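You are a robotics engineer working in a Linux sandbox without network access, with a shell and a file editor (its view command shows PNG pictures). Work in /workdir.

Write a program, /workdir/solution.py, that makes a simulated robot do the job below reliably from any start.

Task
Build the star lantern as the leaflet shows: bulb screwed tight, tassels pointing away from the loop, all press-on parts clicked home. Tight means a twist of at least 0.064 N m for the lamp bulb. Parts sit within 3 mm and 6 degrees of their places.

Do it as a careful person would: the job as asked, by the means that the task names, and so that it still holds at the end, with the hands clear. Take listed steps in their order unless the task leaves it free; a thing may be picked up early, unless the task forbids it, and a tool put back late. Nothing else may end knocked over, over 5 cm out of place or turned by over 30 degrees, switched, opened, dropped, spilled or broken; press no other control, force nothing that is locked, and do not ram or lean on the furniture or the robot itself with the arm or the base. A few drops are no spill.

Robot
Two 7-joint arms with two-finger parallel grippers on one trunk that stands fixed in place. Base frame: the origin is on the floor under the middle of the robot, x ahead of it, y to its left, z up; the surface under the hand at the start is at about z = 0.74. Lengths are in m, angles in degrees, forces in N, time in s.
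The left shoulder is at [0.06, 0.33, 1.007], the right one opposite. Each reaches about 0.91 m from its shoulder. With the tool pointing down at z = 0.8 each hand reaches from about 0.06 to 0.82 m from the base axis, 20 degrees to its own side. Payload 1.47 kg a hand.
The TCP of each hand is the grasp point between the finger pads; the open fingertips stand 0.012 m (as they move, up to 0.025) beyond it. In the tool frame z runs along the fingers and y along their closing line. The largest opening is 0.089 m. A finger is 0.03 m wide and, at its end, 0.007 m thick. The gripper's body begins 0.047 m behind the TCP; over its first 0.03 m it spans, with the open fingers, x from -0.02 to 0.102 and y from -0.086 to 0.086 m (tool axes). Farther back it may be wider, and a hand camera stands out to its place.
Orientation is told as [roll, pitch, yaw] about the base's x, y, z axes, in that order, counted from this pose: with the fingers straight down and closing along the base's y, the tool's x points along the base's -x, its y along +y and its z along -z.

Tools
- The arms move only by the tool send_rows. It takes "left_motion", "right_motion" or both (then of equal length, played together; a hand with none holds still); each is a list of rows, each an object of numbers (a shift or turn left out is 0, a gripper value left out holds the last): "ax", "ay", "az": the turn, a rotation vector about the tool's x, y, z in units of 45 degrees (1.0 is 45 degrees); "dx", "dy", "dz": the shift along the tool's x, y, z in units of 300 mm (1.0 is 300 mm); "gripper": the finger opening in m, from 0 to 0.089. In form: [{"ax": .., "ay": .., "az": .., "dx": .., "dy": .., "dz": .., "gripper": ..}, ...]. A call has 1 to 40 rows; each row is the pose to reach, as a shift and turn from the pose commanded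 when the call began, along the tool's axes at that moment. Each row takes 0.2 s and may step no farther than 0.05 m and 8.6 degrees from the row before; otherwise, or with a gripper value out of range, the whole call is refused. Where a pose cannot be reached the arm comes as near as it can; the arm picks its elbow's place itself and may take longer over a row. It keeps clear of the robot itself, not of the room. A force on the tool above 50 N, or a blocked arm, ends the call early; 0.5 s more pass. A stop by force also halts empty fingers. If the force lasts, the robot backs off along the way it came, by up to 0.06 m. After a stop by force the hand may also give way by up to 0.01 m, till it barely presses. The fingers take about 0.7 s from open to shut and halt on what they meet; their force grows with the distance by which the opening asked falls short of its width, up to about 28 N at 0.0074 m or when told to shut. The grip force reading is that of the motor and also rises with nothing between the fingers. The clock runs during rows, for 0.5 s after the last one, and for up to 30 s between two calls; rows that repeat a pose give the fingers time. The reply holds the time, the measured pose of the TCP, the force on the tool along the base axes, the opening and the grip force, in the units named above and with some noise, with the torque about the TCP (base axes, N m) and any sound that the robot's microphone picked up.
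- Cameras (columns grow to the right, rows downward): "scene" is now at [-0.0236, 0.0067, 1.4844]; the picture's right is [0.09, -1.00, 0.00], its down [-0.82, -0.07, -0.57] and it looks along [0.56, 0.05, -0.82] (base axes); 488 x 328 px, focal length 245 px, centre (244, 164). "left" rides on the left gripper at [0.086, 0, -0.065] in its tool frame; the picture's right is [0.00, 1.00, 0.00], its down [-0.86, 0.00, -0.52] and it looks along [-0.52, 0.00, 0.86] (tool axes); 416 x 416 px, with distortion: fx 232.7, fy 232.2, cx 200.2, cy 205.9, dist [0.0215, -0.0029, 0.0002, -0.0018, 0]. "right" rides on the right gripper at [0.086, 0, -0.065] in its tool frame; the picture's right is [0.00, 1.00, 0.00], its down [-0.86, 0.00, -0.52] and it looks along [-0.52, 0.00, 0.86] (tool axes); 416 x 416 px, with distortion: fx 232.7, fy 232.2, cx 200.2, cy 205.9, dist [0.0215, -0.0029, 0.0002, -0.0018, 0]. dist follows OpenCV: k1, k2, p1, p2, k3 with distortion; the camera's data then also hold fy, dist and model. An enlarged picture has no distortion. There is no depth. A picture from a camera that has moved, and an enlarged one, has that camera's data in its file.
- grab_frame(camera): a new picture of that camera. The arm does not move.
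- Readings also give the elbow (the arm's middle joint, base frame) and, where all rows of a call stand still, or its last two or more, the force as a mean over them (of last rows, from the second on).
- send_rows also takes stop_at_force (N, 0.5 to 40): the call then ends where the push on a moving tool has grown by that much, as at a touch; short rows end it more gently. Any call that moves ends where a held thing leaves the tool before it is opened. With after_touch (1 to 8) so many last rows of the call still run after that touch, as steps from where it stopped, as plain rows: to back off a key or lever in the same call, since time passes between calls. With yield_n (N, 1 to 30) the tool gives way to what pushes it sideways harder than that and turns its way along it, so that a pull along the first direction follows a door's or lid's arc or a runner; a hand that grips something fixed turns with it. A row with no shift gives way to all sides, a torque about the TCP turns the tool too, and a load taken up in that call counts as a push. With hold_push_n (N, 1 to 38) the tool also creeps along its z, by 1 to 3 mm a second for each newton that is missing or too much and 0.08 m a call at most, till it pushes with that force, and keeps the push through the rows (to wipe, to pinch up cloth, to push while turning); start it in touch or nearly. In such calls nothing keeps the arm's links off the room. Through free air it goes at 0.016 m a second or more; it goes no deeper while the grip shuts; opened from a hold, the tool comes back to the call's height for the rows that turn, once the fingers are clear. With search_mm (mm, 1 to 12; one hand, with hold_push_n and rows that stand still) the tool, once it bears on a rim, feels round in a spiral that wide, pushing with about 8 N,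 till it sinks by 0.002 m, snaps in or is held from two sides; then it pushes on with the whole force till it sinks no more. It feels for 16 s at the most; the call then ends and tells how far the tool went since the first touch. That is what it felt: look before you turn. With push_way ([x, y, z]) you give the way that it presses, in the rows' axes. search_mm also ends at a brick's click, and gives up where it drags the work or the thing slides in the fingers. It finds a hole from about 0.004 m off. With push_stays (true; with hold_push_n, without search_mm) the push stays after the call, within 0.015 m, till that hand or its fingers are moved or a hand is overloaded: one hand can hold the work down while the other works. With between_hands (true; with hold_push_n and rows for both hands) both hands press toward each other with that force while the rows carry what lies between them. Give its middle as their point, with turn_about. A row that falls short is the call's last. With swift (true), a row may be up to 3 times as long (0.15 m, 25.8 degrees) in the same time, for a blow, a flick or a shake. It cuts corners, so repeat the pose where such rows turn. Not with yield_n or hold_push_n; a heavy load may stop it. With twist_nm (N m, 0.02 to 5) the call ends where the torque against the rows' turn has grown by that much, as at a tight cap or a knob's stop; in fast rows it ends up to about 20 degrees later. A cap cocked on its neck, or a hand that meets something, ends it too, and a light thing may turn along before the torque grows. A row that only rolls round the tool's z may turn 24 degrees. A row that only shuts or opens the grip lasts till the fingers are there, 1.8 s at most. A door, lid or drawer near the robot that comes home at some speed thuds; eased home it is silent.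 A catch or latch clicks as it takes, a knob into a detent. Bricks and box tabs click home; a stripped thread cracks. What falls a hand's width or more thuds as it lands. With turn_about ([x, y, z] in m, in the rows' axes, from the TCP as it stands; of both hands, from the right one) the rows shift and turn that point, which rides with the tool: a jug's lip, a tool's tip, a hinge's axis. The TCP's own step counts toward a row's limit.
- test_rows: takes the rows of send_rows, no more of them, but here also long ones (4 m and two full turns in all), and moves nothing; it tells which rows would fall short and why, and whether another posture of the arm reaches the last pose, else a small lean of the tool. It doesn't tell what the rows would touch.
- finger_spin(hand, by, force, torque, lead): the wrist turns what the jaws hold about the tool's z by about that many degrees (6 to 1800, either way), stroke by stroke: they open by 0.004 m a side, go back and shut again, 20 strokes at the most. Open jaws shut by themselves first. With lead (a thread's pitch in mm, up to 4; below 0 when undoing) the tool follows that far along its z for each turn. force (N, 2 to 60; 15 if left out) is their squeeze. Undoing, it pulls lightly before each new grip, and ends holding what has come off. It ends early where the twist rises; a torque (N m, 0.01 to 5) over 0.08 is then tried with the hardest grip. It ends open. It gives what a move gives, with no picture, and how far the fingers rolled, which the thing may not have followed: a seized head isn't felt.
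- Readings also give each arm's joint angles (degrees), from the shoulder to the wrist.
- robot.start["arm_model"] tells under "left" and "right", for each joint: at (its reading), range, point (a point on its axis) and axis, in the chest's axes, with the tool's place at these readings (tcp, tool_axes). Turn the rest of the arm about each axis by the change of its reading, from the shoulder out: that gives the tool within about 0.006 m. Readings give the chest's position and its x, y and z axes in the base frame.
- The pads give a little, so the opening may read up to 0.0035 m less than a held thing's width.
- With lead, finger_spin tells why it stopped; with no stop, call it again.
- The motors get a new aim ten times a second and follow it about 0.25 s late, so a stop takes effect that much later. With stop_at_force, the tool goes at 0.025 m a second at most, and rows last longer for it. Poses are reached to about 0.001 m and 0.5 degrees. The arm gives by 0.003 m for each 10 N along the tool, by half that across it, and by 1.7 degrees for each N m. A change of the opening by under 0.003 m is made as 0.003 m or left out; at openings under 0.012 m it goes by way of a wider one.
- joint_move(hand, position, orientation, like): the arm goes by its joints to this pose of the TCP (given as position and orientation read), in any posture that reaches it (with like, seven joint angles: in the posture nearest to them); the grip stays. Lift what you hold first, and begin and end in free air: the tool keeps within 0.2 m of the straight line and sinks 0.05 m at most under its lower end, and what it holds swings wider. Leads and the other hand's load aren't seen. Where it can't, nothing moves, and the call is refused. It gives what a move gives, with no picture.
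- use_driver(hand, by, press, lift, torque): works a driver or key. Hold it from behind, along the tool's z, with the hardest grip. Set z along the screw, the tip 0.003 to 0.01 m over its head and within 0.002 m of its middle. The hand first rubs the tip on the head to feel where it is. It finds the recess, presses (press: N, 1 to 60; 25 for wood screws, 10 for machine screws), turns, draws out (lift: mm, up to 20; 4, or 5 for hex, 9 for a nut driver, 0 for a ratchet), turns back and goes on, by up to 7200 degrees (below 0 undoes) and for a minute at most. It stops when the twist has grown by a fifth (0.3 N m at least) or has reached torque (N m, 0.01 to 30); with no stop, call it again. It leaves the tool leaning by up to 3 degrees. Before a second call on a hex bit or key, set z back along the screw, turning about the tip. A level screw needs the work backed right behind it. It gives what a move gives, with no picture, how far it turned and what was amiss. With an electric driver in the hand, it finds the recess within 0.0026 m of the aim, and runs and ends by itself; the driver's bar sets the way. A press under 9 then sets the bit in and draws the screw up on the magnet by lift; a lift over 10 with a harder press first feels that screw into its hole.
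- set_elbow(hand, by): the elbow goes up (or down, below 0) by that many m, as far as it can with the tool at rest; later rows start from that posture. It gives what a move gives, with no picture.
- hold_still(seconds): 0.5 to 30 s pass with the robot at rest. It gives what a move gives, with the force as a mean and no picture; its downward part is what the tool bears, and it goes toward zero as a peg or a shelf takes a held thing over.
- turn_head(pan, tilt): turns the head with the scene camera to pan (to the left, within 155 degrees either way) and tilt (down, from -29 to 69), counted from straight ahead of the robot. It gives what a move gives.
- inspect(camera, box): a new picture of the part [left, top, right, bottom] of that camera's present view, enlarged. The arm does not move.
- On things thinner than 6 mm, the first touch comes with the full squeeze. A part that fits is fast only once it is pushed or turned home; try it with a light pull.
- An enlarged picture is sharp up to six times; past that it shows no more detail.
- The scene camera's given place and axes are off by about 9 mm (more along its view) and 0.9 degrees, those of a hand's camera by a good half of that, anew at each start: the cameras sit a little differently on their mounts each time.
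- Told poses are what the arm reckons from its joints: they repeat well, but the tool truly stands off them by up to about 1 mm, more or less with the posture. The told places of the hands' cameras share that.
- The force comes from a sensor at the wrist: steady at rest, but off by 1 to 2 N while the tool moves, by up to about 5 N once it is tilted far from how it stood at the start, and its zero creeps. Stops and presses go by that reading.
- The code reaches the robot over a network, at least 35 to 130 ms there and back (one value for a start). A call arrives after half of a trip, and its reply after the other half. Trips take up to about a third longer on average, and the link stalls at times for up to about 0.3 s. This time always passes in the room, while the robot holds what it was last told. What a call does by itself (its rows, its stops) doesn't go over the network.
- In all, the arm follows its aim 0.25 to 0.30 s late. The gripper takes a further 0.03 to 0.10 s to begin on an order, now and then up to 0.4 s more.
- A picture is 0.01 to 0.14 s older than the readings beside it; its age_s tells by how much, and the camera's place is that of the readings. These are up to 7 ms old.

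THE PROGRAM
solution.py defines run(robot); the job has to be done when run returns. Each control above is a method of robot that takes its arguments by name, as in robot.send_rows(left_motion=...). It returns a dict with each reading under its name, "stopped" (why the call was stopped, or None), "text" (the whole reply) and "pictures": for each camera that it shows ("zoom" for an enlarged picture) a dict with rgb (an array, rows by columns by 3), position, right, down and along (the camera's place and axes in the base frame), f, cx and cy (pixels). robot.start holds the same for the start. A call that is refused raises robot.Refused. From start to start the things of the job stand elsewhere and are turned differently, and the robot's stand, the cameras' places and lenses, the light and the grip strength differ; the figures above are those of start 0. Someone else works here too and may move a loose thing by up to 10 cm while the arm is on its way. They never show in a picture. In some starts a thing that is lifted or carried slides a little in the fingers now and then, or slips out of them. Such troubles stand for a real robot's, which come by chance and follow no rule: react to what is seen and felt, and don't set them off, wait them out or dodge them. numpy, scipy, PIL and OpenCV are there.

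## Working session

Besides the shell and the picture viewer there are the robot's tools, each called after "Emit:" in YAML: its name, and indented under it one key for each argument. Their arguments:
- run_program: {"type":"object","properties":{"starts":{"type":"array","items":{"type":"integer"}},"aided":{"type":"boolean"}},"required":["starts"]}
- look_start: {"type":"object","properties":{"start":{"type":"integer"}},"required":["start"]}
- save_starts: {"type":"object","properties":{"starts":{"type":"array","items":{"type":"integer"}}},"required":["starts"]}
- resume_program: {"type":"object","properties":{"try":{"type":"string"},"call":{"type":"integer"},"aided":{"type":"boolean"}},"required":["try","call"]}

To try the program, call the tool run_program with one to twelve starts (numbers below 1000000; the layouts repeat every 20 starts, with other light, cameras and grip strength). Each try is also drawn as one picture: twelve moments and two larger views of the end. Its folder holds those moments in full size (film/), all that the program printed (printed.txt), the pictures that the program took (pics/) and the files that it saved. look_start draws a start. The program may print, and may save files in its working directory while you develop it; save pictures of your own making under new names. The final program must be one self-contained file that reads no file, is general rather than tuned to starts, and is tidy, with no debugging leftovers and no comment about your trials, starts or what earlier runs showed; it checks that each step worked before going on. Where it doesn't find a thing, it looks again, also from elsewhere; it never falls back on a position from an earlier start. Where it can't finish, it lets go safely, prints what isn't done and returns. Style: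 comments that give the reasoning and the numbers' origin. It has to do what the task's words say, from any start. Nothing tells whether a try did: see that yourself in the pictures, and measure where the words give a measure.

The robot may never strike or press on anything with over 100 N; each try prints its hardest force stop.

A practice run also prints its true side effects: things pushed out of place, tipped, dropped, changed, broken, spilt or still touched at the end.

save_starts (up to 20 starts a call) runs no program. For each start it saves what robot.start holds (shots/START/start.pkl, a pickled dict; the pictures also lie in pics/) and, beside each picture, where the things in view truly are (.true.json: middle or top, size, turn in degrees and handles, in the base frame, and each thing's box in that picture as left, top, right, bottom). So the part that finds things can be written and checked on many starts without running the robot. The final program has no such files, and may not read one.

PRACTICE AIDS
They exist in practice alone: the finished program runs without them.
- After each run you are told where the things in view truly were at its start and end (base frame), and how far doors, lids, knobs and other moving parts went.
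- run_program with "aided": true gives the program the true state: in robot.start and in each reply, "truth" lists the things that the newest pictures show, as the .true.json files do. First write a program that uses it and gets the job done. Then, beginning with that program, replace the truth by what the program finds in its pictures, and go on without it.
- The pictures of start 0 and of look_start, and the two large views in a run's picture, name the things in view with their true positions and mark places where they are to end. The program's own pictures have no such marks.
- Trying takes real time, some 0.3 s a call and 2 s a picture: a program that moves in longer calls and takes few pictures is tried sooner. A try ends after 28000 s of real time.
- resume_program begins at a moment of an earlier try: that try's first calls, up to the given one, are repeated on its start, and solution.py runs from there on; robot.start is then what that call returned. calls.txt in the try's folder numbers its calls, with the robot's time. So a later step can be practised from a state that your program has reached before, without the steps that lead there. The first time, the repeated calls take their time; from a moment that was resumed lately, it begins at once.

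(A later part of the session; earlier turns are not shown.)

```bash
cd /workdir && sed -n 401,800p dev/p6_job.py
```

```text
                alike = upright.round(2).tobytes()
                if alike not in placings:
                    placings[alike] = self.choose(arm, self.seatings(step, upright, width, points), joints)[0]
                cost += placings[alike]
            if cost < best.cost:
                best = Plan(cost, arm, thing, grip, width, bool(step), lookout, joints)
        return best

    def best_plan(self, step):
        table, best = self.table, Plan(np.inf)
        # One that is in the way goes first; else level ones do, and of those the nearest.
        things = [thing for thing in table.known(step.part) if table.in_the_way(thing, step)] or table.known(step.part)
        things.sort(key=lambda thing: norm(thing.middle - table.lantern[:3, 3]) - thing.pose[2, 2])
        for ways, goal in ((grips, step), (pinches, None)):
            for thing in things:
                options = ways(thing)
                for arm in sorted(self.arms, key=lambda arm: norm(arm.shoulder - thing.middle)):
                    best = min(best, self.plan(arm, thing, options, goal), key=lambda plan: plan.cost)
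                    if best.cost < 7:
                        return best
        if best.cost < np.inf:
            return best
        self.lose_track(things[0])
        raise Trouble(f'no way to take a {step.part.name}')

    # ----- taking

    def lose_track(self, thing):
        """Strikes a thing off the list, so that it is searched for anew unless it gets fitted."""
        self.stock, self.trail = len(self.table.known(thing.part)), [thing.middle]
        self.table.loose.remove(thing)

    def holds_good(self, plan, before):
        """Whether a plan still suits its thing, which was thought to lie at before."""
        table, thing = self.table, plan.thing
        distance, angle = apart(before, thing.pose)
        room = table.clearance(thing.pose @ plan.grip, plan.width + OPENING, table.obstacles(without=thing))
        return thing in table.loose and distance < 0.02 and angle < 15 and room > -MM

    def approach(self, step):
        """Brings a hand close over a part for the step, looking twice on the way down. Returns the plan."""
        table, part = self.table, step.part
        for _ in range(5):
            self.free_hands()
            self.find(step)
            plan = self.best_plan(step)
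            arm, thing = plan.arm, plan.thing
            self.tried.append(thing.pose @ plan.grip)
            self.use(arm)
            arm.set_gap(plan.width + OPENING)
            self.travel(arm, plan.lookout, plan.joints)
            before, near = thing.pose, thing.middle
            self.stock, self.trail = len(table.known(part)), [near]
            reach = np.array([0.15, 0.15, 0]) if part is SLAT else np.array([0.1, 0.1, 0])
            wide = arm.look(np.array([near + reach * [x, y, 0] for x in (-1, 1) for y in (-1, 1)]))
            wide.blockers += table.assembly()
            table.review(wide, near - 1.4 * reach, near + 1.4 * reach)
            if thing in table.loose and part is not SLAT:
                table.identify(wide, thing)
            if not self.holds_good(plan, before):
                continue
            T = thing.pose @ plan.grip
            arm.slide(raised(T, 0.1))
            arm.slide(raised(T, thing.cloud[:, 2].max() + 0.02 - arm.lowest(T)))
            close = arm.look(grown(thing.cloud, 8 * MM))
            close.blockers += table.assembly()
            views = [view for view in (wide, close) if view.sees(thing.cloud).mean() > 0.3]
            thing.pose, score = locate(views, part, part.variants(thing.pose), 2 * MM) if views else (thing.pose, 1)
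            if score < 0.45:
                table.loose.remove(thing)
            elif self.holds_good(plan, before):
                return plan
        raise Trouble(f'the {part.name} does not lie as it seemed')

    def take(self, step):
        plan = self.approach(step)
        arm, thing, part = plan.arm, plan.thing, step.part
        self.lose_track(thing)
        T = thing.pose @ plan.grip
        arm.slide(raised(T, thing.cloud[:, 2].max() + 5 * MM - arm.lowest(T)))
        if not arm.lower(T):
            if (arm.pose - T)[2, 3] > 3 * MM:
                raise Trouble(f'the fingers met something beside the {part.name}')
            arm.slide(raised(T, (arm.pose - T)[2, 3] + MM))  # they were on the table
        arm.set_gap(0)
        if abs(arm.gap - plan.width + 1.5 * MM) > 3.5 * MM:
            arm.set_gap(plan.width + OPENING)
            raise Trouble(f'the fingers missed the {part.name}')
        grip = inv(arm.pose) @ thing.pose
        grip[1, 3] = inv(plan.grip)[1, 3]  # the pads draw the part to the middle between them
        grip = part.nearest(grip, DOWN)
        arm.held, arm.trail, self.origin = (part, grip), self.trail, arm.pose
        arm.slide(raised(arm.aim, 0.07))
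        if not plan.direct:
            raise Trouble(f'the {part.name} has to be laid down anew first')
        self.tried = []
        return arm

    def spots(self, part):
        """Where a part may be put down, each with a cost: where one lay at first, or before the lantern."""
        def beyond(arm, point):  # up to 0.6 m from its shoulder an arm can lean its hand every way
            return max(0, norm((point - arm.shoulder)[:2]) - 0.6)

        table, points = self.table, self.table.obstacles()
        seat = (table.lantern @ STEPS[len(table.fitted)].seat)[:3, 3]
        front = min(table.first[0, 3] - DISC, *(thing.middle[0] for thing in table.laid_out))  # the table reaches this
        spots = [(0, np.r_[thing.middle[:2], thing.cloud[:, 2].min()], heading(thing.pose[:, 0]))
                 for thing in table.laid_out if (thing.part is SLAT) == (part is SLAT)]
        if part is not SLAT:  # here one hand can pass it to the other
            ahead = [table.lantern[:3, 3] + polar(0.21, angle, MAT - FACE) for angle in range(105, 256, 15)]
            spots += [(2, spot, 0) for spot in ahead if spot[0] > front]
        for cost, spot, facing in spots:
            cost += 0.05 / (norm(points - spot, axis=1).min() + MM)
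            cost += 40 * max(0, front + 0.1 - spot[0])  # a round part may roll
            cost += 40 * min(beyond(arm, spot) + beyond(arm, seat) for arm in self.arms)
            cost += 2 * sum(norm(T[:2, 3] - spot[:2]) < 0.05 for T in self.tried) * (part is not SLAT)
            yield cost, pose(spot) @ turn(Z, facing)

    def lay_down(self, arm):
        """Puts the held part down as upright as the grip allows, where there is room."""
        (part, grip), points = arm.held, self.table.obstacles()
        options = [(50, [raised(self.origin, 0.07), self.origin])]
        yaws = range(0, 360, 180 if part is SLAT else 45)  # a slat has to lie across its rails
        lays = attitudes(part, inv(grip))
        for (cost, spot), (more, attitude), yaw in itertools.product(self.spots(part), lays, yaws):
            T = spot @ turn(Z, yaw) @ attitude @ inv(grip)
            cost += more + self.room_cost(raised(T, 4 * MM), arm.gap + RELEASE, points, arm.held)
            options.append((cost, [raised(T, 0.07), T]))
        _, poses, joints = self.choose(arm, options)
        if poses is None:
            raise Trouble(f'no way to put the {part.name} down')
        self.travel(arm, poses[0], joints)
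        arm.slide(raised(poses[1], 0.025))
        arm.lower(raised(poses[1], -4 * MM), 3)
        arm.let_go()
        arm.slide(arm.aim @ pose(-0.03 * Z), 8 * MM)  # going straight up, a finger under the part would tip it back

    def free_hands(self):
        """Gets both hands empty, and clear of all that is on the table."""
        for arm in self.arms:
            arm.rise(self.table.height + 0.09)
            if arm.held:
                self.lay_down(arm)
                arm.rise(self.table.height + 0.09)

    # ----- fitting

    def measure_held(self, arm):
        """Finds how the part sits in the fingers: it may have slid or turned between the pads."""
        part, grip = arm.held
        expected = arm.pose @ grip
        view = arm.look(grown(apply(expected, part.shape.cloud), 10 * MM))
        T, score = settle([view], part.shape, expected, (3,) * 6, 0.85 if part is SLAT else 0.7)
        T, score = likeliest([(T, score)] + [settle([view], part.shape, U, (3,) * 6, 0) for U in part.variants(T)])
        if score < 0.45:
            raise Trouble(f'the {part.name} is not seen in the fingers')
        # One view tells depth poorly, so the known height in the fingers counts unless the edges disagree.
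        steady, steady_score = fit([view], part.shape, expected, (1.5, 1.5, 0.7, 1.5, 0.7, 2),
                                   arm.pose[:3, :3], 1.5 * MM, start=T)
        arm.held = part, inv(arm.pose) @ (steady if steady_score > score - 0.04 else T)
        return view

    def take_aim(self, arm, step):
        """Brings the held part over its place. Returns the tool's pose that seats it."""
        part = step.part
        for _ in range(4):
            view = self.measure_held(arm)
            grip = arm.held[1]
            if part is not SLAT:
                view = arm.look()
            view.blockers = view.blockers + [(part.shape, arm.pose @ grip)]
            self.see_lantern(view)
            T = part.nearest(self.table.lantern @ step.seat, arm.pose @ grip) @ inv(grip)
            distance, angle = apart(self.hover(T, step), arm.aim)
            if distance < 0.015 and angle < 6:  # from farther off the errors would not drop out
                return T
            self.go_over(arm, step)
        raise Trouble(f'the {part.name} does not stay over its place')

    def go_over(self, arm, step):
        _, poses, joints = self.choose(arm, self.seatings(step, inv(arm.held[1]), arm.gap, self.table.obstacles()))
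        if poses is None:
            raise Trouble(f'no way to the place of the {step.name}')
        self.travel(arm, poses[0], joints)

    def insert(self, arm, step):
        """Lowers the held part over its posts, peg or socket. Returns the force on the tool in free air.

        After a miss it is measured anew. If it lands on the rim again, a part with one hole feels for
        it, which may drag the lantern a little. A slat, which has two, is tried a little to each side.
        """
        def entered():
            return self.link.snaps > snaps or (arm.pose - T)[2, 3] < enough

        snaps, enough = self.link.snaps, min(step.entry - 2.5 * MM, max(9 * MM, 4 * MM - step.part.bare))
        offsets = ((0, 0), (0, 0), (1, 0), (-1, 0), (0, 1), (0, -1), (2, 0), (-2, 0))
        for misses, (x, y) in enumerate(offsets if step.part is SLAT else offsets[:5]):
            self.go_over(arm, step)
            T = self.take_aim(arm, step)
            across = T[:3, 1] * [1, 1, 0]
            T = pose((x * np.cross(across, Z) + y * across) * MM) @ T
            arm.slide(raised(T, step.entry + 4 * MM))
            idle = arm.force
            arm.lower(raised(T, -2 * MM))
            if misses and not entered() and step.part is not SLAT and (arm.pose - T)[2, 3] < step.entry + 3 * MM:
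                arm.feel_for_hole()
            if entered():
                return idle
            arm.slide(self.hover(T, step))
        raise Trouble(f'the {step.name} does not go on')

    def straighten(self, arm, step):
        """Turns the held part on its peg if it has slid in the fingers. Once it is home it no longer turns."""
        with contextlib.suppress(Trouble):  # unseen here, it is still checked once it has been let go
            self.measure_held(arm)
        T = arm.pose @ arm.held[1]
        error = heading(step.part.nearest(inv(self.table.lantern @ step.seat) @ T, np.eye(4))[:, 0])
        if abs(error) > 2.5:
            arm.slide(pose(T[:3, 3]) @ turn(Z, -error) @ pose(-T[:3, 3]) @ arm.aim)

    def place(self, arm, step):
        snaps = self.link.snaps
        try:
            idle = self.insert(arm, step)
            if step.part.crown and self.link.snaps == snaps:
                if step.part.period:
                    self.straighten(arm, step)
                arm.bear_down(16, idle)  # more would push it through the fingers
        except Trouble:
            if self.link.snaps == snaps:  # after a snap, lifting the part would lift the lantern
                raise
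        arm.let_go()
        arm.slide(self.hover(arm.aim, step))

    def check(self, arm, step):
        """Makes sure that the part is on its posts, peg or socket. Returns its pose."""
        table, part, seat = self.table, step.part, self.table.lantern @ step.seat
        if part is SLAT:  # along its length it looks much the same with an end on top of a post
            self.face(arm, seat[:3, 3], heading(seat[:, 0]) + np.array([90, 270]), (0, -15, 10))
        view = arm.look()
        self.see_lantern(view)
        table.lantern = table.right_way_round(view, table.lantern)
        seat = table.lantern @ step.seat
        view.blockers += table.assembly()
        if part is SLAT:
            ends = [likeliest(fit([view], SLAT_END, T, (0.5, 0.5, 1, 0.2, 0.2, 0.2), reach=1.5 * MM)
                              for T in part.variants(seat @ spin, np.arange(0, 0.04, 3 * MM))) for spin in part.turns()]
            T = raised(seat, max((end - seat)[2, 3] for end, _ in ends))
            score = min(score for _, score in ends) + 0.1  # one side of that shape is no edge of the slat
        else:
            T, score = likeliest(fit([view], part.shape, T, (0.4, 0.4, 2, 1, 1, 3))
                                 for T in part.variants(seat, (0, 4 * MM)))
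        if score < 0.5 or not table.in_place(step, T):
            raise Trouble(f'the {step.name} is not seen in its place')
        return T

    def press(self, step, thing):
        """Presses a part home with the fingertips. The task names up to 35 N for that."""
        (height, gap), snaps = step.part.crown, self.link.snaps
        crown, points = apply(self.table.lantern @ step.seat, height * Z), self.table.obstacles(without=thing)
        options = []
        for yaw, lean in itertools.product(range(0, 360, 30), (0, 10, -10, 20, -20, 30, -30)):
            R = turn(Z, yaw) @ turn(Y, lean) @ DOWN
            T = pose(crown - apply(R, [-np.sign(lean) * PAD, 0, fingertip(gap)])) @ R
            cost = abs(lean) / 8 + self.room_cost(raised(T, 2 * MM), gap, points)
            options.append((cost, [raised(T, 0.04), raised(T, -0.015), T]))
        arm, (_, _, T) = self.go_handiest(options, gap)
        idle = arm.force
        arm.slide(raised(T, 0.014))
        arm.lower(raised(T, -3 * MM))
        arm.bear_down(42, idle)
        arm.slide(self.hover(T, step))
        if self.link.snaps == snaps:
            raise Trouble(f'the {step.name} did not snap home')

    def drag(self, move):
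        """Moves the lantern by its top slat, whose flat sides cannot turn between the pads."""
        table, before, points = self.table, self.table.lantern, self.table.obstacles()
        top = Thing(SLAT, before @ [step for step in STEPS if step.part is SLAT][-1].seat)
        gap, options = SLAT.holds[0].width + OPENING, []
        for cost, grip, _ in grips(top):
            T = raised(top.pose @ grip, MM)
            options.append((cost + self.room_cost(T, gap, points), [raised(T, 0.06), T, move @ T]))
        arm, (_, T, _) = self.go_handiest(options, gap)
        self.see_lantern(arm.look())
        T = table.lantern @ inv(before) @ T
        arm.slide(raised(T, 0.025))
        if not arm.lower(T):
            raise Trouble('the fingers met something beside the top slat')
        try:
            arm.set_gap(0)
            start = arm.pose
            arm.lower(move @ arm.aim, 12)  # it slides at about 2 N
            table.lantern = arm.pose @ inv(start) @ table.lantern
        finally:
            arm.set_gap(gap)
        arm.slide(raised(arm.aim, 0.06))
        self.see_lantern(arm.look())

    def make_room(self):
        """Turns or slides the lantern if a tassel would come to lie on the rails or the cup."""
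        for arm in self.arms:
            self.park(arm)
        low, high = self.table.lantern[:3, 3] - 0.26, self.table.lantern[:3, 3] + 0.26
        self.table.find_clutter(self.scene_view(low, high), low, high)
        for _ in range(3):
            if (move := self.table.roomier()) is not None:
                self.drag(move)

    def screw(self, step):
        """Takes the standing bulb from above and turns it until the twist rises."""
        def grip(axes):  # the pads cover the globe's straight part when the fingertips are 29 mm above the seat
            return pose(apply(self.table.lantern @ step.seat, (29 * MM + fingertip(width)) * Z), axes[:3, :3])

        width = BULB.holds[0].width
        poses = [grip(turn(Z, yaw) @ DOWN) for yaw in range(0, 360, 30)]
        arm, _ = self.go_handiest([(0, [raised(T, 0.05), T]) for T in poses], width + 16 * MM)
        self.see_lantern(arm.look())
        T = grip(arm.aim)
        arm.slide(raised(T, 0.03))
        if not arm.lower(T):
            raise Trouble('the fingers met the bulb')
        for _ in range(5):
            # The task asks for 0.064 N m; at about 0.13 N m the lantern would turn on its mat. The pitch is 2.5 mm.
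            arm.read(self.link.call('finger_spin', hand=arm.name, by=360, force=20, torque=0.075, lead=2.5))
            arm.aim = arm.pose
            if 'twist' in (arm.stopped or ''):
                break
        else:
            raise Trouble('the bulb does not get tight')
        arm.set_gap(width + 12 * MM)
        arm.slide(raised(arm.aim, 0.06))
        if apart(self.check(arm, step), self.table.lantern @ step.seat)[0] > 2.5 * MM:
            raise Trouble('the bulb got tight before it was down')

    def seated(self, step, snapped):
        """The step's part if it is on its posts, peg or socket already, else None."""
        for thing in self.table.known(step.part):
            if self.table.in_place(step, thing.pose):
                return thing
            if snapped and apart(thing.pose, self.table.lantern @ step.seat)[0] < 6 * MM:
                self.askew.append(step)  # it has to stay so: a pull would lift the whole lantern
                return thing
        return None

    def fit_part(self, step, snaps):
        """One attempt at a step, from whatever state the last one left; snaps is their count before the first."""
        table = self.table
        self.free_hands()
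        if self.begun is step:  # what went wrong may have moved the lantern, and only the head sees all of it
            self.spot_lantern()
        self.begun = step
        self.find(step)
        thing = self.seated(step, self.link.snaps > snaps)
        if thing is None:
            if step.part is TASSEL:
                self.make_room()
            arm = self.take(step)
            self.place(arm, step)
            thing = Thing(step.part, self.check(arm, step))
            table.loose.append(thing)
        try:
            if step.part is BULB:
                self.screw(step)
            elif step.part.crown and self.link.snaps == snaps:
                self.press(step, thing)
        finally:
            self.lose_track(thing)
        table.fitted.append(step)
        self.stock, self.trail = 1, []

    def withdraw(self):
        self.free_hands()
        for arm in self.arms:
            self.park(arm)


def persist(name, tries, action, *arguments):
    """Repeats an action until it has gone well. Returns whether it has."""
    while tries > 0:
        try:
            action(*arguments)
            return True
        except (Trouble, ValueError, cv2.error) as trouble:  # the last two: a picture that no fit can make sense of
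            print(f'{name}: {trouble}')
            tries -= 5 if isinstance(trouble, Missing) else 1  # searching the same table again seldom helps
    return False


def run(robot):
    job = Job(robot)
    if persist('looking about', 3, job.prepare):
        for step in STEPS:
            if not persist(step.name, 15, job.fit_part, step, job.link.snaps):
                break
    persist('withdrawing', 3, job.withdraw)
    undone = [step.name for step in STEPS if step not in job.table.fitted or step in job.askew]
    print('Not done: ' + ', '.join(undone) if undone else 'The lantern is built.')
```

```bash
cd /workdir && cat dev/p3_vision.py
```

```text
# ---------------------------------------------------------------------------------------------
# Seeing

# Hue (degrees) and saturation once the white of the lantern's print has been made neutral.
# Each entry: the range of hues, the least saturation and the least brightness. The table's saturation
# stays under 0.25.
COLOURS = {'red': (345, 372, 0.4, 0.1), 'orange': (12, 33, 0.45, 0.45), 'yellow': (33, 62, 0.4, 0.3),
           'green': (100, 190, 0.3, 0.1), 'blue': (195, 250, 0.35, 0.1), 'magenta': (305, 345, 0.35, 0.1),
           'brown': (8, 34, 0.33, 0.1)}


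def coloured(image, colours):
    hue, saturation, value = cv2.split(cv2.cvtColor(image.astype(np.float32), cv2.COLOR_RGB2HSV))
    found = np.zeros(hue.shape, bool)
    for colour in colours:
        if colour == 'white':
            found |= (value > 0.55) & ((saturation < 0.055) | ((hue > 150) & (saturation < 0.3)))
        elif colour == 'grey':
            found |= (value > 0.25) & (saturation < 0.3)
        else:
            low, high, vivid, bright = COLOURS[colour]
            found |= ((hue - low) % 360 < high - low) & (saturation > vivid) & (value > bright)
    return found


def painted(size, polygons, rim):
    """A mask of convex polygons, widened by a rim of so many cells."""
    mask = np.zeros(size, np.uint8)
    for corners in polygons:
        cv2.fillConvexPoly(mask, cv2.convexHull((corners.clip(-2000, 2000) * 16).astype(np.int32)), 1, shift=4)
    return cv2.dilate(mask, np.ones((2 * rim + 1,) * 2)) > 0


class Camera:
    """A camera with what has been learnt about it: how it sits on its mount, and its colour cast."""

    def __init__(self, link, name):
        self.link, self.name = link, name
        self.mount, self.white = np.eye(4), np.full(3, 200.0)
        self.whole = self.take([0, 0, *link.start['pictures'][name]['rgb'].shape[1::-1]])

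    def take(self, box):
        """Enlarged pictures are free of distortion, so no others are used."""
        reply = self.link.call('inspect', camera=self.name, box=[int(round(side)) for side in box])
        return View(reply['pictures']['zoom'], self)

    def look(self):
        self.whole = self.take([0, 0, *self.whole.size])
        return self.whole

    def zoom(self, points, place):
        """A picture of just these points; place is where the camera stands now."""
        size = self.whole.size
        pixels = self.whole.project(apply(self.whole.place @ inv(place), points)).clip(0, size)
        low, high = pixels.min(0), pixels.max(0)
        half = size / 2 * np.clip(((high - low) / size).max(), 1 / 5, 1)
        middle = np.clip((low + high) / 2, half, size - half)
        return self.take([*(middle - half), *(middle + half)])


class View:
    """A picture with its camera's pose, and the (shape, pose) pairs known to stand in its way."""

    def __init__(self, picture, camera):
        self.raw, self.camera, self.blockers = picture['rgb'], camera, []
        self.size = np.array(self.raw.shape[1::-1])
        self.focal, self.centre = picture['f'], np.array([picture['cx'], picture['cy']]) - 0.5
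        axes = Rotation.from_matrix(np.c_[picture['right'], picture['down'], picture['along']])
        self.told = pose(picture['position'], axes.as_matrix())

    @property
    def place(self):
        return self.told @ self.camera.mount

    @property
    def eye(self):
        return self.place[:3, 3]

    def project(self, points):
        ahead = (points - self.eye) @ self.place[:3, :3]
        return self.centre + self.focal * ahead[..., :2] / ahead[..., 2:].clip(MM)

    def onto(self, z, points):
        """Where the lines of sight through the points meet the level z."""
        rays = points - self.eye
        return self.eye + rays * (z - self.eye[2]) / rays[..., 2:]

    def sample(self, pixels):
        """The colours at a two-dimensional array of pixels, with white as 1."""
        u, v = np.moveaxis(pixels.astype(np.float32), -1, 0)
        colours = cv2.remap(self.raw.astype(np.float32), u, v, cv2.INTER_CUBIC, borderMode=cv2.BORDER_REPLICATE)
        return (colours.clip(0) / self.camera.white).astype(np.float32)

    def sees(self, points):
        pixels = self.project(points)
        seen = ((pixels > 3) & (pixels < self.size - 4)).all(1)
        for shape, T in self.blockers:
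            back = inv(T)
            seen[seen] = ~shape.hides(apply(back, points[seen]), apply(back, self.eye), margin=0.5 * MM)
        return seen

    def chart(self, colours, grid):
        """For a grid of points: 1 where it shows one of the colours, -1 where not, 0 where unseen."""
        found = coloured(self.sample(self.project(grid)), colours)
        return np.where(found, 1, -1).astype(np.float32) * self.sees(grid.reshape(-1, 3)).reshape(found.shape)

    def mask(self, pieces):
        """The pixels that show any of the convex pieces."""
        return painted(self.size[::-1], map(self.project, pieces), 1)

    def grain(self, grid):
        """For a grid of points: the direction of the edges there, as cosine and sine of twice its angle."""
        dx, dy = np.gradient(cv2.GaussianBlur(self.sample(self.project(grid)), (0, 0), 0.7), axis=(0, 1))
        doubled = np.dstack([(dy * dy - dx * dx).sum(2), (-2 * dx * dy).sum(2)])
        return cv2.GaussianBlur(doubled / ((dx * dx + dy * dy).sum(2)[..., None] + 0.03 ** 2), (0, 0), 0.7)


def level_grid(low, high, z, cell):
    x, y = np.mgrid[low[0]:high[0]:cell, low[1]:high[1]:cell]
    return np.dstack([x, y, np.full_like(x, z)])


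def find_edges(view, marks, along, reach, unit, pale_inside, vote):
    """For each mark, the likeliest edge within reach across it: its normal, its pixel and a weight.

    reach is in units of so many pixels. With vote, the marks first agree on a common shift.
    """
    pixels = view.project(marks)
    tangent = view.project(marks + 0.1 * MM * along) - pixels
    tangent /= norm(tangent, axis=1, keepdims=True)
    normal = tangent[:, ::-1] * [1, -1]
    offsets = np.arange(-reach - 2, reach + 2.1, 0.5)
    across = pixels[:, None] + normal[:, None] * offsets[:, None] * unit
    profile = sum(view.sample(across + side * unit * tangent[:, None]) for side in (-1, 0, 1)) / 3
    change = profile[:, 3:] - profile[:, :-3]
    # Red tells both the white and the yellow of the print from its green.
    strength = change[..., 0].clip(0) if pale_inside else norm(change, axis=2)
    offsets = (offsets[4:-1] + offsets[1:-4]) / 2
    before, here, after = strength[:, :-2], strength[:, 1:-1], strength[:, 2:]
    rows, expected, spread = np.arange(len(marks)), np.zeros(len(marks)), reach
    if vote:
        shifts = np.array([shift for shift in itertools.product(offsets[::2], repeat=2) if norm(shift) <= reach])
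        columns = (2 * (shifts @ normal.T - offsets[0])).round().astype(int).clip(0, len(offsets) - 1)
        votes = np.sqrt(here.clip(0, 0.3))[rows, columns].mean(1) * (1 - 0.1 * (norm(shifts, axis=1) / reach) ** 2)
        expected, spread = normal @ shifts[votes.argmax()], max(2, reach / 2)
    merit = np.sqrt(here) * ((here > after) & (here >= before)) * np.exp(-((offsets - expected[:, None]) / spread) ** 2)
    best = rows, merit.argmax(1)
    a, b, c = before[best], here[best], after[best]
    offset = offsets[best[1]] + 0.25 * np.clip((a - c) / (a - 2 * b + c - 1e-9), -1, 1)
    return normal, pixels + normal * offset[:, None] * unit, np.clip((b - 0.02) / 0.06, 0, 1) * (merit[best] > 0)


def fit(views, model, T, play, axes=np.eye(3), reach=3 * MM, start=None, least=20):
    """Moves the model from T, or from start, until its edges lie on those in the pictures.

    play holds the likely shifts (mm) and turns (degrees) from T along the axes. Returns the pose
    and the share of the visible edges that was found in the worst view, about 0.8 for a true fit.
    """
    play = np.r_[np.array(play[:3]) * MM, np.radians(play[3:])]
    pivot = pose(apply(T, model.marks.mean(0)), axes)
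    local = inv(pivot) @ T
    x = np.zeros(6) if start is None else motion(inv(pivot) @ start @ inv(local)) / play

    def moved(x):
        return pivot @ nudge(x * play) @ local

    def misses(x):
        T = moved(x)
        return [((view.project(apply(T, marks)) - edge) * normal).sum(1) / unit
                for view, marks, normal, edge, unit in matches]

    for wide in (1, 0.7, 0.45, 0.2, 0, 0):
        matches, weights, spans = [], [], []
        for view in views:
            scale = view.focal / norm(pivot[:3, 3] - view.eye)
            unit = max(1, 0.25 * MM * scale)  # the shapes are true to about a quarter of a millimetre
            span = 2 * max(1.5, reach * scale / unit / 2) ** wide
            marks, along = model.outline(apply(inv(moved(x)), view.eye))
            seen = view.sees(apply(moved(x), marks))
            if seen.sum() < least:
                return T, 0.0
            normal, edge, weight = find_edges(view, apply(moved(x), marks[seen]), along[seen] @ moved(x)[:3, :3].T,
                                              span, unit, model is PRINT, vote=wide == 1)
            matches.append((view, marks[seen], normal, edge, unit))
            weights.append(weight)
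            spans.append(np.full(len(weight), span))
        span = np.hstack(spans)
        slopes = (np.array([np.hstack(misses(x + 1e-3 * e)) for e in np.eye(6)]) - np.hstack(misses(x))).T / 1e-3
        for strictness in (1, 2, 4, 4) if wide == 1 else (3, 4, 4):
            miss = np.hstack(misses(x))
            w = np.hstack(weights) / (1 + (strictness * miss / span) ** 2) ** 2 / (0.5 * span) ** 2
            x = x - np.linalg.solve(slopes.T @ (slopes * w[:, None]) + np.eye(6), slopes.T @ (w * miss) + x)
    return moved(x), min(np.mean(weight * np.exp(-(miss / 1.2) ** 2)) for weight, miss in zip(weights, misses(x)))


def likeliest(fits):
    """The best of (pose, score) pairs."""
    return max(fits, key=lambda result: result[1], default=(np.eye(4), 0))


def settle(views, shape, T, play, good):
    """Fits a shape, and then again from kicks off the best fit until it is good or gets no better.

    The kicks, along and about the shape's own axes, get a fit out of a rut such as a slat's long
    edges in place but not its ends.
    """
    def framed(T):
        return np.mean([view.sees(apply(T, shape.cloud)).mean() for view in views]) + 1e-9

    def attempt(U):  # a fit gains nothing by moving what does not match out of sight
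        for reach in (4 * MM, 1.5 * MM):
            U, score = fit(views, shape, U, play, U[:3, :3], reach)
        return U, score * min(1, framed(U) / framed(T))

    steps = np.r_[[2.5 * MM] * 3, np.minimum(3 * MM / shape.radii, 0.25)]
    counts = np.r_[2 + np.ptp(shape.corners, axis=0) // 0.06, 2, 2, 2] * (np.array(play) >= 1)
    kicks = [pose(shape.middle) @ nudge(side * k * step) @ pose(-shape.middle)
             for step, count in zip(np.diag(steps), counts) for k in np.arange(count) + 1 for side in (1, -1)]
    best, start = attempt(T), None
    while best is not start and best[1] < good:
        start = best
        for kick in kicks:
            result = attempt(start[0] @ kick)
            if result[1] > best[1] + 0.03:
                best = result
    return best


def best_shift(chart, pattern):
    """The best score of a square pattern on a chart, and the cell where its middle then lies."""
    half = len(pattern) // 2
    scores = cv2.matchTemplate(cv2.copyMakeBorder(chart, *[half] * 4, cv2.BORDER_CONSTANT), pattern, cv2.TM_CCORR)
    return scores.max(), np.unravel_index(scores.argmax(), scores.shape)


def search_lantern(view, low, high, z):
    """The lantern's rough pose on the level z, but for a multiple of 72 degrees, and how well it matches."""
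    cell = 2.5 * MM
    grid = level_grid(low, high, z, cell)
    chart, face = view.chart(('green',), grid), PRINT.green(cell)
    spins = {a: cv2.getRotationMatrix2D((len(face) // 2,) * 2, a, 1) for a in range(0, 72, 2)}
    score, at, angle = max((*best_shift(chart, cv2.warpAffine(face, spin, face.shape)), a) for a, spin in spins.items())
    return pose(grid[at]) @ turn(Z, angle), score / np.abs(face).sum()


def covered(view, pieces, grid, rim=2):
    """The cells of a level grid at which the view shows the convex pieces."""
    corner, cell = grid[0, 0], grid[1, 0, 0] - grid[0, 0, 0]
    return painted(grid.shape[:2], [(view.onto(corner[2], piece) - corner)[:, 1::-1] / cell for piece in pieces], rim)


def likeness(view, shape, T, square):
    """A pattern that scores up to 1 for the shape's colour and up to 1 for the grain of its edges."""
    inside, corner = covered(view, shape.placed(T), square, 0), square[0, 0]
    colour = 2.0 * inside - cv2.dilate(inside.astype(np.uint8), np.ones((7, 7)))
    marks, along = shape.outline(apply(inv(T), view.eye))
    spots, ahead = (view.onto(corner[2], apply(T, points)) for points in (marks, marks + MM * along))
    way = (ahead - spots) @ [1, 1j, 0]
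    length = np.abs(way) + 1e-9
    grain = np.zeros(inside.shape, complex)
    cells = ((spots - corner)[:, :2] / (square[1, 0, 0] - corner[0])).round().astype(int).clip(0, len(square) - 1)
    np.add.at(grain, tuple(cells.T), way ** 2 / length / length.sum())
    return np.dstack([colour / np.abs(colour).sum(), grain.real, grain.imag]).astype(np.float32)


def search_part(view, part, low, high, floor, wanted):
    """Things of the part's colour and outline that lie on a level: for each, its likeliest poses.

    wanted tells for a grid of points whether to search there.
    """
    corners, middle = part.shape.corners, part.shape.middle
    radius = norm(corners - middle, axis=1).max()
    cell = np.clip(radius / 30, 0.7 * MM, 2 * MM)
    half = int(1.3 * radius / cell) + 4
    rests = [part.lying(turn(*rest), floor) for rest in part.rests]
    grid = level_grid(low, high, apply(rests[0], middle)[2], cell)
    colour = view.chart(part.colours, grid) * wanted(grid)
    chart = np.dstack([colour, view.grain(grid) * np.abs(colour)[..., None]]).astype(np.float32)
    thin, wide, long = np.sort(np.ptp(corners, axis=0)) / cell
    untried, things = colour > 0, []
    for _ in range(12):
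        _, labels, stats, _ = cv2.connectedComponentsWithStats(untried.astype(np.uint8))
        areas = stats[1:, 4] * (stats[1:, 4] < 6 * wide * long)
        if areas.max(initial=0) < 0.25 * thin * long:
            break
        blob = labels == areas.argmax() + 1
        cells, margin = np.argwhere(blob), min(half, 45)
        window = tuple(slice(max(a - margin, 0), b + margin) for a, b in zip(cells.min(0), cells.max(0)))
        centre, guesses = grid[blob].mean(0), []
        square = level_grid(centre - half * cell, centre + (half + 0.5) * cell, centre[2], cell)
        for T in rests:
            period = (part.period or 1) if abs(T[2, 2]) > 0.9 else 360
            for angle in np.arange(0, period, min(np.degrees(4 * MM / radius), 8, period / 5) if period > 1 else 1):
                guess = pose(centre * [1, 1, 0]) @ turn(Z, angle) @ T
                score, at = best_shift(chart[window], likeness(view, part.shape, guess, square))
                guesses.append((score, pose(grid[window][at] - centre) @ guess))
        guesses.sort(key=lambda guess: -guess[0])
        if guesses[0][0] < 0.5:
            untried &= ~blob
            continue
        likely = []
        for score, T in guesses:
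            if score > guesses[0][0] - 0.2 and len(likely) < 3 and all(apart(T, U)[1] > 25 for U in likely):
                likely.append(T)
        things.append(likely)
        taken = covered(view, part.shape.placed(likely[0]), grid)
        chart[taken] = 0  # what one thing explains cannot stand for another
        untried &= ~taken if (taken & blob).any() else ~blob
    return things


def search_space(views, charts, shape, low, high):
    """The few poses, of all there are in a box, in which a shape best covers the 1s of each view's chart.

    Poses drawn at random climb by ever smaller random steps.
    """
    def merit(points):
        pixels = [view.project(points).round().astype(int).clip(0, view.size - 1) for view in views]
        return sum(chart[at[..., 1], at[..., 0]] for chart, at in zip(charts, pixels)) / len(views)

    def rated(places, axes):
        points = places[..., None, :] + probes @ np.swapaxes(axes, -1, -2)
        return np.where(points[..., 2] > low[2], merit(points).clip(-0.45) ** 3, -0.5).mean(-1)

    random = np.random.default_rng(0)
    probes = (random.choice(shape.cloud, 80) - shape.middle) * random.uniform(0.5, 2, (80, 1)).clip(0, 1)
    probes -= np.sign(probes) * np.minimum(np.abs(probes), MM)  # inside the shape, most of them just so
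    spots = np.mgrid[tuple(slice(a, b, 4 * MM) for a, b in zip(low, high))].reshape(3, -1).T
    spots = spots[merit(spots) > 0.45]
    if not len(spots):
        return []
    places, axes = random.choice(spots, 20000), Rotation.random(20000, random).as_matrix()
    kept = np.argsort(-rated(places, axes))[:300]
    places, axes, rows = places[kept], axes[kept], np.arange(300)
    for scale in np.geomspace(1, 0.12, 16):
        steps = random.normal(size=(16, 300, 6)) * scale * np.r_[np.ptp(probes, axis=0) / 12 + MM, 4 * MM / shape.radii]
        steps[0] = 0
        places = places + (axes @ steps[..., :3, None])[..., 0]
        axes = axes @ Rotation.from_rotvec(steps[..., 3:].reshape(-1, 3)).as_matrix().reshape(16, 300, 3, 3)
        best = rated(places, axes).argmax(0)
        places, axes = places[best, rows], axes[best, rows]
    merits, found = rated(places, axes), []
    for k in np.argsort(-merits):
        T = pose(places[k], axes[k]) @ pose(-shape.middle)
        cloud = apply(T, shape.cloud)
        if merits[k] > max(0.1, merits.max() - 0.15) and len(found) < 4 and all(
                KDTree(apply(U, shape.cloud)).query(cloud)[0].mean() > 2.5 * MM for U in found):
            found.append(T)
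    return found
```

```bash
cd /workdir && cat dev/off.py; echo ------; cat dev/t21.py; echo ------; cat dev/hook.py; echo ------; cat dev/build.py; echo -----; cat dev/cap.py; cat dev/ed.py; cat runs/059_start404/pics/011_zoom.json
```

```text
import glob,pickle,time,sys
exec(''.join(open(f).read() for f in sorted(glob.glob('/workdir/dev/p[0-9]_*.py')))); exec(open('/workdir/dev/hook.py').read())
class Cam: pass
def load(f):
    d=pickle.load(open(f,'rb')); c=Cam(); c.name=d['cam']; c.mount=d['mount']; c.white=d['white']; v=View(d['pic'],c)
    if d.get('tool') is not None: v.blockers=[(fingers(round(d['gap']/MM)),d['tool']),(BODY,d['tool'])]
    return v,d
def sheet(ims,cols,name='pics/m.png',w=None):
    if w: ims=[cv2.resize(i,(w,int(i.shape[0]*w/i.shape[1])),interpolation=cv2.INTER_AREA) for i in ims]
    h=max(i.shape[0] for i in ims); w=max(i.shape[1] for i in ims); M=np.zeros((h*((len(ims)+cols-1)//cols),w*cols,3),np.uint8)
    for k,i in enumerate(ims): M[k//cols*h:k//cols*h+i.shape[0],k%cols*w:k%cols*w+i.shape[1]]=i
    Image.fromarray(M).save(name)
def label(im,t): im=im.copy(); cv2.putText(im,t,(4,16),0,0.5,(0,0,0),3); cv2.putText(im,t,(4,16),0,0.5,(255,255,255),1); return im
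NAMES={'star slat':SLAT,'rosette':ROSETTE,'tassel':TASSEL,'centre star':STAR,'lamp shade':SHADE,'lamp bulb':BULB,'spacer bead':BEAD}
PAL={'red':(255,0,0),'orange':(255,140,0),'yellow':(255,255,0),'green':(0,200,0),'blue':(0,80,255),'magenta':(255,0,255),'white':(255,255,255),'brown':(110,60,20)}
Job.tried=[]; Job.askew=[]
Table.first=None
------
# offline rebuild of a plain run's cameras: calib(run, numbers) -> camera, table
__name__='x'
exec(open('/workdir/dev/t14.py').read())
def tool_of(v):
    r=np.array([0,1,0.]); d=np.array([-0.857,0,-0.515]); a=np.array([-0.515,0,0.857])
    return v.told@inv(pose([0.086,0,-0.065],Rotation.from_matrix(np.c_[r,d,a]).as_matrix()))
def hand(run,n,c,gap=89):
    v=pic(run,n,c); T=tool_of(v); v.blockers=[(fingers(gap),T),(BODY,T)]; return v
def calib(run,ns,t=None):
    c=Cam(); c.mount=np.eye(4); c.white=np.full(3,200.)
    if t is None:
        t=Table([]); t.walls=np.zeros((0,3))
    s=[]
    for n in ns:
        v=hand(run,n,c); T=t.find_lantern(v,(4,4,6,1,1,2),np.arange(-21,22,7)*MM)
        if T is not None: s.append((v,T))
    vs=[v for v,_ in s]
    for _ in range(2):
        c.mount,t.lantern=reconcile(s,t.height+FACE)
        s=[(v,T) for v in vs if (T:=t.track_lantern(v,play=(2,2,2,1,1,1))) is not None]
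    t.balance(s[0][0]); t.first=t.lantern
    return c,t
------
# ======================= dev harness =======================
import pickle, time, os, traceback
from PIL import Image
np.set_printoptions(precision=2, suppress=True, linewidth=200)
class Spy:
    def __init__(s, r, n=0): s._r=r; s.n=s.n0=n; s.start=r.start; s.Refused=r.Refused; s.truth={}; s.clock=0; s.last=None
    def __getattr__(s, name):
        f=getattr(s._r,name)
        def g(**kw):
            if s.n-s.n0>CAP and name!='grab_frame': raise SystemError('cap')
            s.n+=1; rep=f(**kw); s.last=rep; s.clock=rep.get('clock',s.clock)
            if 'truth' in rep and name in('inspect','grab_frame'): s.truth=rep['truth']
            if name=='inspect':
                p=rep['pictures']['zoom']; s.pic=(s.n,kw['camera'],p)
            extra=[l for l in rep['text'].split('\n') if l.startswith('heard')]
            if name in('send_rows','finger_spin','joint_move'):
                h=kw.get('hand') or ('left' if 'left_motion' in kw else 'right')
                open('calls.log','a').write(f"{s.n} {s.clock:.1f} {name} {h} {np.array(rep[h+'_position'])*1000} {rep[h+'_orientation']} F{rep[h+'_wrist_force']} T{rep[h+'_torque']} gap {rep[h+'_finger_gap']} {kw.get('stop_at_force','')} {(rep['stopped'] or '')[:170]} {rep['text'][:400]*('search_mm' in kw)!r} {extra or ''} {rep.get('fingers rolled','')}\n")
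            if extra: log('   ',*extra)
            return rep
        return g
def log(*a): open('log.txt','a').write(f'[{SPY.n} {SPY.clock:.0f}s] '+' '.join(map(str,a))+'\n')
def six(T): return np.r_[T[:3,3]/MM, Rotation.from_matrix(T[:3,:3]).as_euler('xyz',degrees=True)].round(2)
def draw(view, items, sc=2):
    im = cv2.resize(view.raw, None, fx=sc, fy=sc, interpolation=cv2.INTER_CUBIC)
    for shape, T in items:
        P, _ = shape.outline(apply(inv(T), view.eye)); P=apply(T,P)
        for u, v in view.project(P[view.sees(P)]):
            cv2.circle(im, (int(((u + .5) * sc - .5) * 16), int(((v + .5) * sc - .5) * 16)), 12, (0, 255, 255), -1, cv2.LINE_AA, 4)
    return im
SHARED={'FITTINGS':FITTINGS,'BACK':BACK,'SLAT_END':SLAT_END,'BODY':BODY,'PRINT':PRINT,**{p.name:p for p in PARTS},**{p.name+'.shape':p.shape for p in PARTS},**{'step '+s.name:s for s in STEPS}}
CLASSES={c.__name__:c for c in (Job,Link,Arm,Chain,Camera,View,Table,Thing,Shape,Plan)}
class Pk(pickle.Pickler):
    def persistent_id(s,o):
        if isinstance(o,Spy): return 'robot'
        if isinstance(o,type) and CLASSES.get(o.__name__) is o: return 'class '+o.__name__
        if isinstance(o,(Shape,Part,Step,Print)):
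            for k,v in SHARED.items():
                if v is o: return k
    def reducer_override(s,o):
        if type(o).__name__ in CLASSES and not isinstance(o,type): return object.__new__,(type(o),),o.__dict__
        return NotImplemented
class Unpk(pickle.Unpickler):
    def persistent_load(s,k): return globals().get('SPY') if k=='robot' else CLASSES[k[6:]] if k.startswith('class ') else SHARED[k]
def save(o,name):
    with open(name,'wb') as f: Pk(f).dump(o)
def restore(name): return Unpk(open(name,'rb')).load()
def wrap(cls,name,after=None,before=None):
    f=getattr(cls,name)
    def g(self,*a,**k):
        c=before(self,*a,**k) if before else None
        r=f(self,*a,**k)
        if after: after(self,r,c,*a,**k)
        return r
    setattr(cls,name,g)
def instrument():
    global fit,locate
    ol=locate
    def locate(views,part,guesses,reach=4*MM):
        r=ol(views,part,guesses,reach)
        if reach==2*MM and r[1]<.55: log(f'close {r[1]:.2f} n={len(views)}'); save([(v,[(part.shape,r[0])]) for v in views],f'c{SPY.n:03d}.pkl')
        return r
    of=fit; LAST=[]
    def fit(views,model,T,*a,**k):
        r=of(views,model,T,*a,**k); LAST.append((views,model,T,r)); return r
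    def shot(tag,view,items):
        save((view,items),f'v{SPY.n:03d}_{tag}.pkl')
    def plan_done(j,p,c,step):
        log('plan',step.name,p.arm.name,'' if p.direct else 'TURN',f'cost {p.cost:.1f} at',six(p.thing.pose).round(),'grip',six(p.grip@DOWN).round(),f'tilt {tilt(p.thing.pose@p.grip):.0f} cpu {time.time()-c:.1f}')
    wrap(Job,'best_plan',plan_done,lambda j,s:time.time())
    def held(j,r,c,arm):
        T=arm.pose@arm.held[1]; L=[x[3][1] for x in LAST if x[0][0] is r]; log(f'held {max(L[1::2]):.2f}/{L[-1]:.2f} n={len(L)//2} change',six(inv(c)@arm.held[1]),'gap',arm.gap); shot('held',r,[(arm.held[0].shape,T)])
    wrap(Job,'measure_held',held,lambda j,arm:arm.held[1])
    def lant(j,r,c,view):
        sc=max([x[3][1] for x in LAST if x[1] is PRINT][-8:]); log(f'lantern {sc:.2f} change',six(inv(c)@j.table.lantern)); LAST.clear()
    wrap(Job,'see_lantern',lant,lambda j,view:j.table.lantern)
    def chk(j,r,c,arm,step):
        h=len(LAST)//2; two=[max(g,key=lambda x:x[3][1]) for g in (LAST[:h],LAST[h:])]
        log(f'check {step.name}',*(f'{x[3][1]:.2f}' for x in two),six(inv(j.table.lantern@step.seat)@r),*([f'rival {max(x[3][1] for x in LAST[2:h]+LAST[h+2:]):.2f}'] if step.part is SLAT else [])); shot('check',LAST[-1][0][0],[(x[1],x[3][0]) for x in two])
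    wrap(Job,'check',chk)
    def fallen(t,r,c,part,views,spot,reach,hints=None,more=()):
        log('hunt',part.name,(spot/MM).round(),len(views),'views ->',six(r[0].pose).round(),'in place' if t.in_place(SPY.step,r[0].pose) else '',f'best {r[1]:.2f} cpu {time.time()-c:.1f}')
        save((t,part,views,spot,reach,hints,r),f'h{SPY.n:03d}.pkl')
    wrap(Table,'find_fallen',fallen,lambda t,*a:time.time())
    def roomier(t,r,c):
        log('room',None if r is None else six(inv(t.lantern)@r@t.lantern).round(),f'cpu {time.time()-c:.1f}'); save((t,SPY.pic),f'r{SPY.n:03d}.pkl')
    wrap(Table,'roomier',roomier,lambda t:time.time())
    wrap(Arm,'feel_for_hole',lambda a,r,c:log('search',*((a.pose-c[0])[:3,3]/MM).round(1),f'F{a.force[2]:.0f} {SPY.clock-c[1]:.0f}s',(a.stopped or '')[:90]),lambda a:(a.pose,SPY.clock))
    wrap(Job,'lay_down',lambda j,r,c,arm:log('laid',six(arm.pose@pose(.03*Z)@c).round(),f'tilt {tilt(arm.pose):.0f}'),lambda j,arm:arm.held[1])
    def low(arm,r,c,T,force=4): log('  lower',r,'short by',(arm.pose-T)[:3,3]/MM,'F',arm.force)
    wrap(Arm,'lower',low)
    def bear(arm,r,c,limit,idle): log('  bear',limit,'went',(arm.pose-c)[:3,3]/MM,'F',arm.force)
    wrap(Arm,'bear_down',bear,lambda arm,*a:arm.pose)
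    wrap(Table,'gather',lambda t,r,c,*a:(log('gathered',[(x.part.name,(x.middle*1000).round().tolist()) for x in t.loose if x not in c],'missing',[p.name for p in PARTS if t.missing(p)>0]) if any(x not in c for x in t.loose) else None),lambda t,*a:list(t.loose))
    def rev(t,r,c,view,low,high):
        gone=[(x,p) for x,p in c if x not in t.loose]
        if gone: log('lost',*[x.part.name for x,p in gone]); save((view,[(x.part.shape,q) for x,p in gone for q in (p,x.pose)]),f'v{SPY.n:03d}_lost.pkl')
    wrap(Table,'review',rev,lambda t,*a:[(x,x.pose) for x in t.loose])
    oi=Trouble.__init__
    def ti(self,*a):
        log('TROUBLE',*a,traceback.extract_stack()[-2].name,*(f'{x[3][1]:.2f}' for x in LAST[-3:])); oi(self,*a)
        if LAST: shot('trouble',LAST[-1][0][-1],[(LAST[-1][1],LAST[-1][3][0])])
    Trouble.__init__=ti
    def start(j,step,snaps):
        log('=====',step.name,f'real {time.time()-T0:.0f}'); save(j,f'job{SPY.n:03d}.pkl'); SPY.step=step
    wrap(Job,'fit_part',None,start)
    for f in EXTRA: f()
    wrap(Job,'prepare',lambda j,r,c:log('prepared',six(j.table.lantern),[six(a.camera.mount) for a in j.arms]))
def final(robot):
    t=robot.grab_frame(camera='scene').get('truth')
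    if not t: return
    back=[x for x in t if x['name']=='lantern back'][0]; L=pose(back['centre'])@turn(Z,back['yaw']+90)@pose((-.011,0,-.016))
    names={'star slat':SLAT,'rosette':ROSETTE,'tassel':TASSEL,'centre star':STAR,'lamp shade':SHADE,'lamp bulb':BULB,'spacer bead':BEAD}
    out=[]
    for st in STEPS:
        c=apply(L@st.seat,(st.part.shape.corners.min(0)+st.part.shape.corners.max(0))/2*[st.part is not STAR,1,1]); xs=[x for x in t if names.get(x['name']) is st.part]
        if not xs: out.append(f'{st.name}:unseen'); continue
        x=min(xs,key=lambda x:norm(x['centre']-c)); d=(x['centre']-c)/MM
        yaw=(x['yaw']-back['yaw']+{SLAT:-90-heading(st.seat[:,0])}.get(st.part,0)); p={SLAT:180,STAR:72,ROSETTE:30,TASSEL:360}.get(st.part)
        out.append(f"{st.name}:{d.round().astype(int).tolist()}"+(f"y{(yaw+p/2)%p-p/2:.0f}" if p else '')+(f"t{x['tilt']}" if x['tilt'] else ''))
    log('FINAL',' '.join(out).replace(', ',','))
_run=run
CAP=800; RESUME=None; EXTRA=[]
def run(robot):
    global SPY,T0
    T0=time.time(); SPY=Spy(robot); instrument()
    try:
        if RESUME:
            SPY.n=SPY.n0=int(RESUME.split('job')[-1][:-4]); job=restore(RESUME)
            Job.__new__=lambda cls,*a:job; Job.__init__=lambda *a:None; Job.prepare=lambda self:None
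            ofp=Job.fit_part; Job.fit_part=lambda j,step,n:None if step in j.table.fitted else ofp(j,step,n)
        _run(SPY)
    except Exception: log(traceback.format_exc()[-900:]); print('EXC')
    final(robot)
    log('end',f'real {time.time()-T0:.0f}')
------
import sys,glob
src=''.join(open(f).read() for f in sorted(glob.glob('/workdir/dev/p[0-9]_*.py')))
for h in sys.argv[1:]:
    if h.endswith('.pkl'): src+=f'\nRESUME="/workdir/{h}"\n'
    else: src+='\n\n'+open(f'/workdir/dev/{h}.py').read()
open('/workdir/solution.py','w').write(src)
compile(src,'solution.py','exec')
-----
CAP=420
def sub(f,a,b):
    f='/workdir/dev/'+f; s=open(f).read(); assert s.count(a)==1,(f,a[:60],s.count(a)); open(f,'w').write(s.replace(a,b))
def between(f,a,b,new):
    f='/workdir/dev/'+f; s=open(f).read(); assert s.count(a)==1,(f,a,s.count(a)); i=s.index(a); j=s.index(b,i+1); open(f,'w').write(s[:i]+new+s[j:])
P1,P2,P3,P4,P5,P6,H='p1_geom.py p2_model.py p3_vision.py p4_arm.py p5_world.py p6_job.py hook.py'.split()
{"position": [-0.0225, -0.0, 1.4852], "right": [-0.0007, -1.0, 0.0], "down": [-0.8187, 0.0006, -0.5742], "along": [0.5742, -0.0004, -0.8187], "f": 644.8, "cx": 174.0, "cy": 191.3, "age_s": 0.036}
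```

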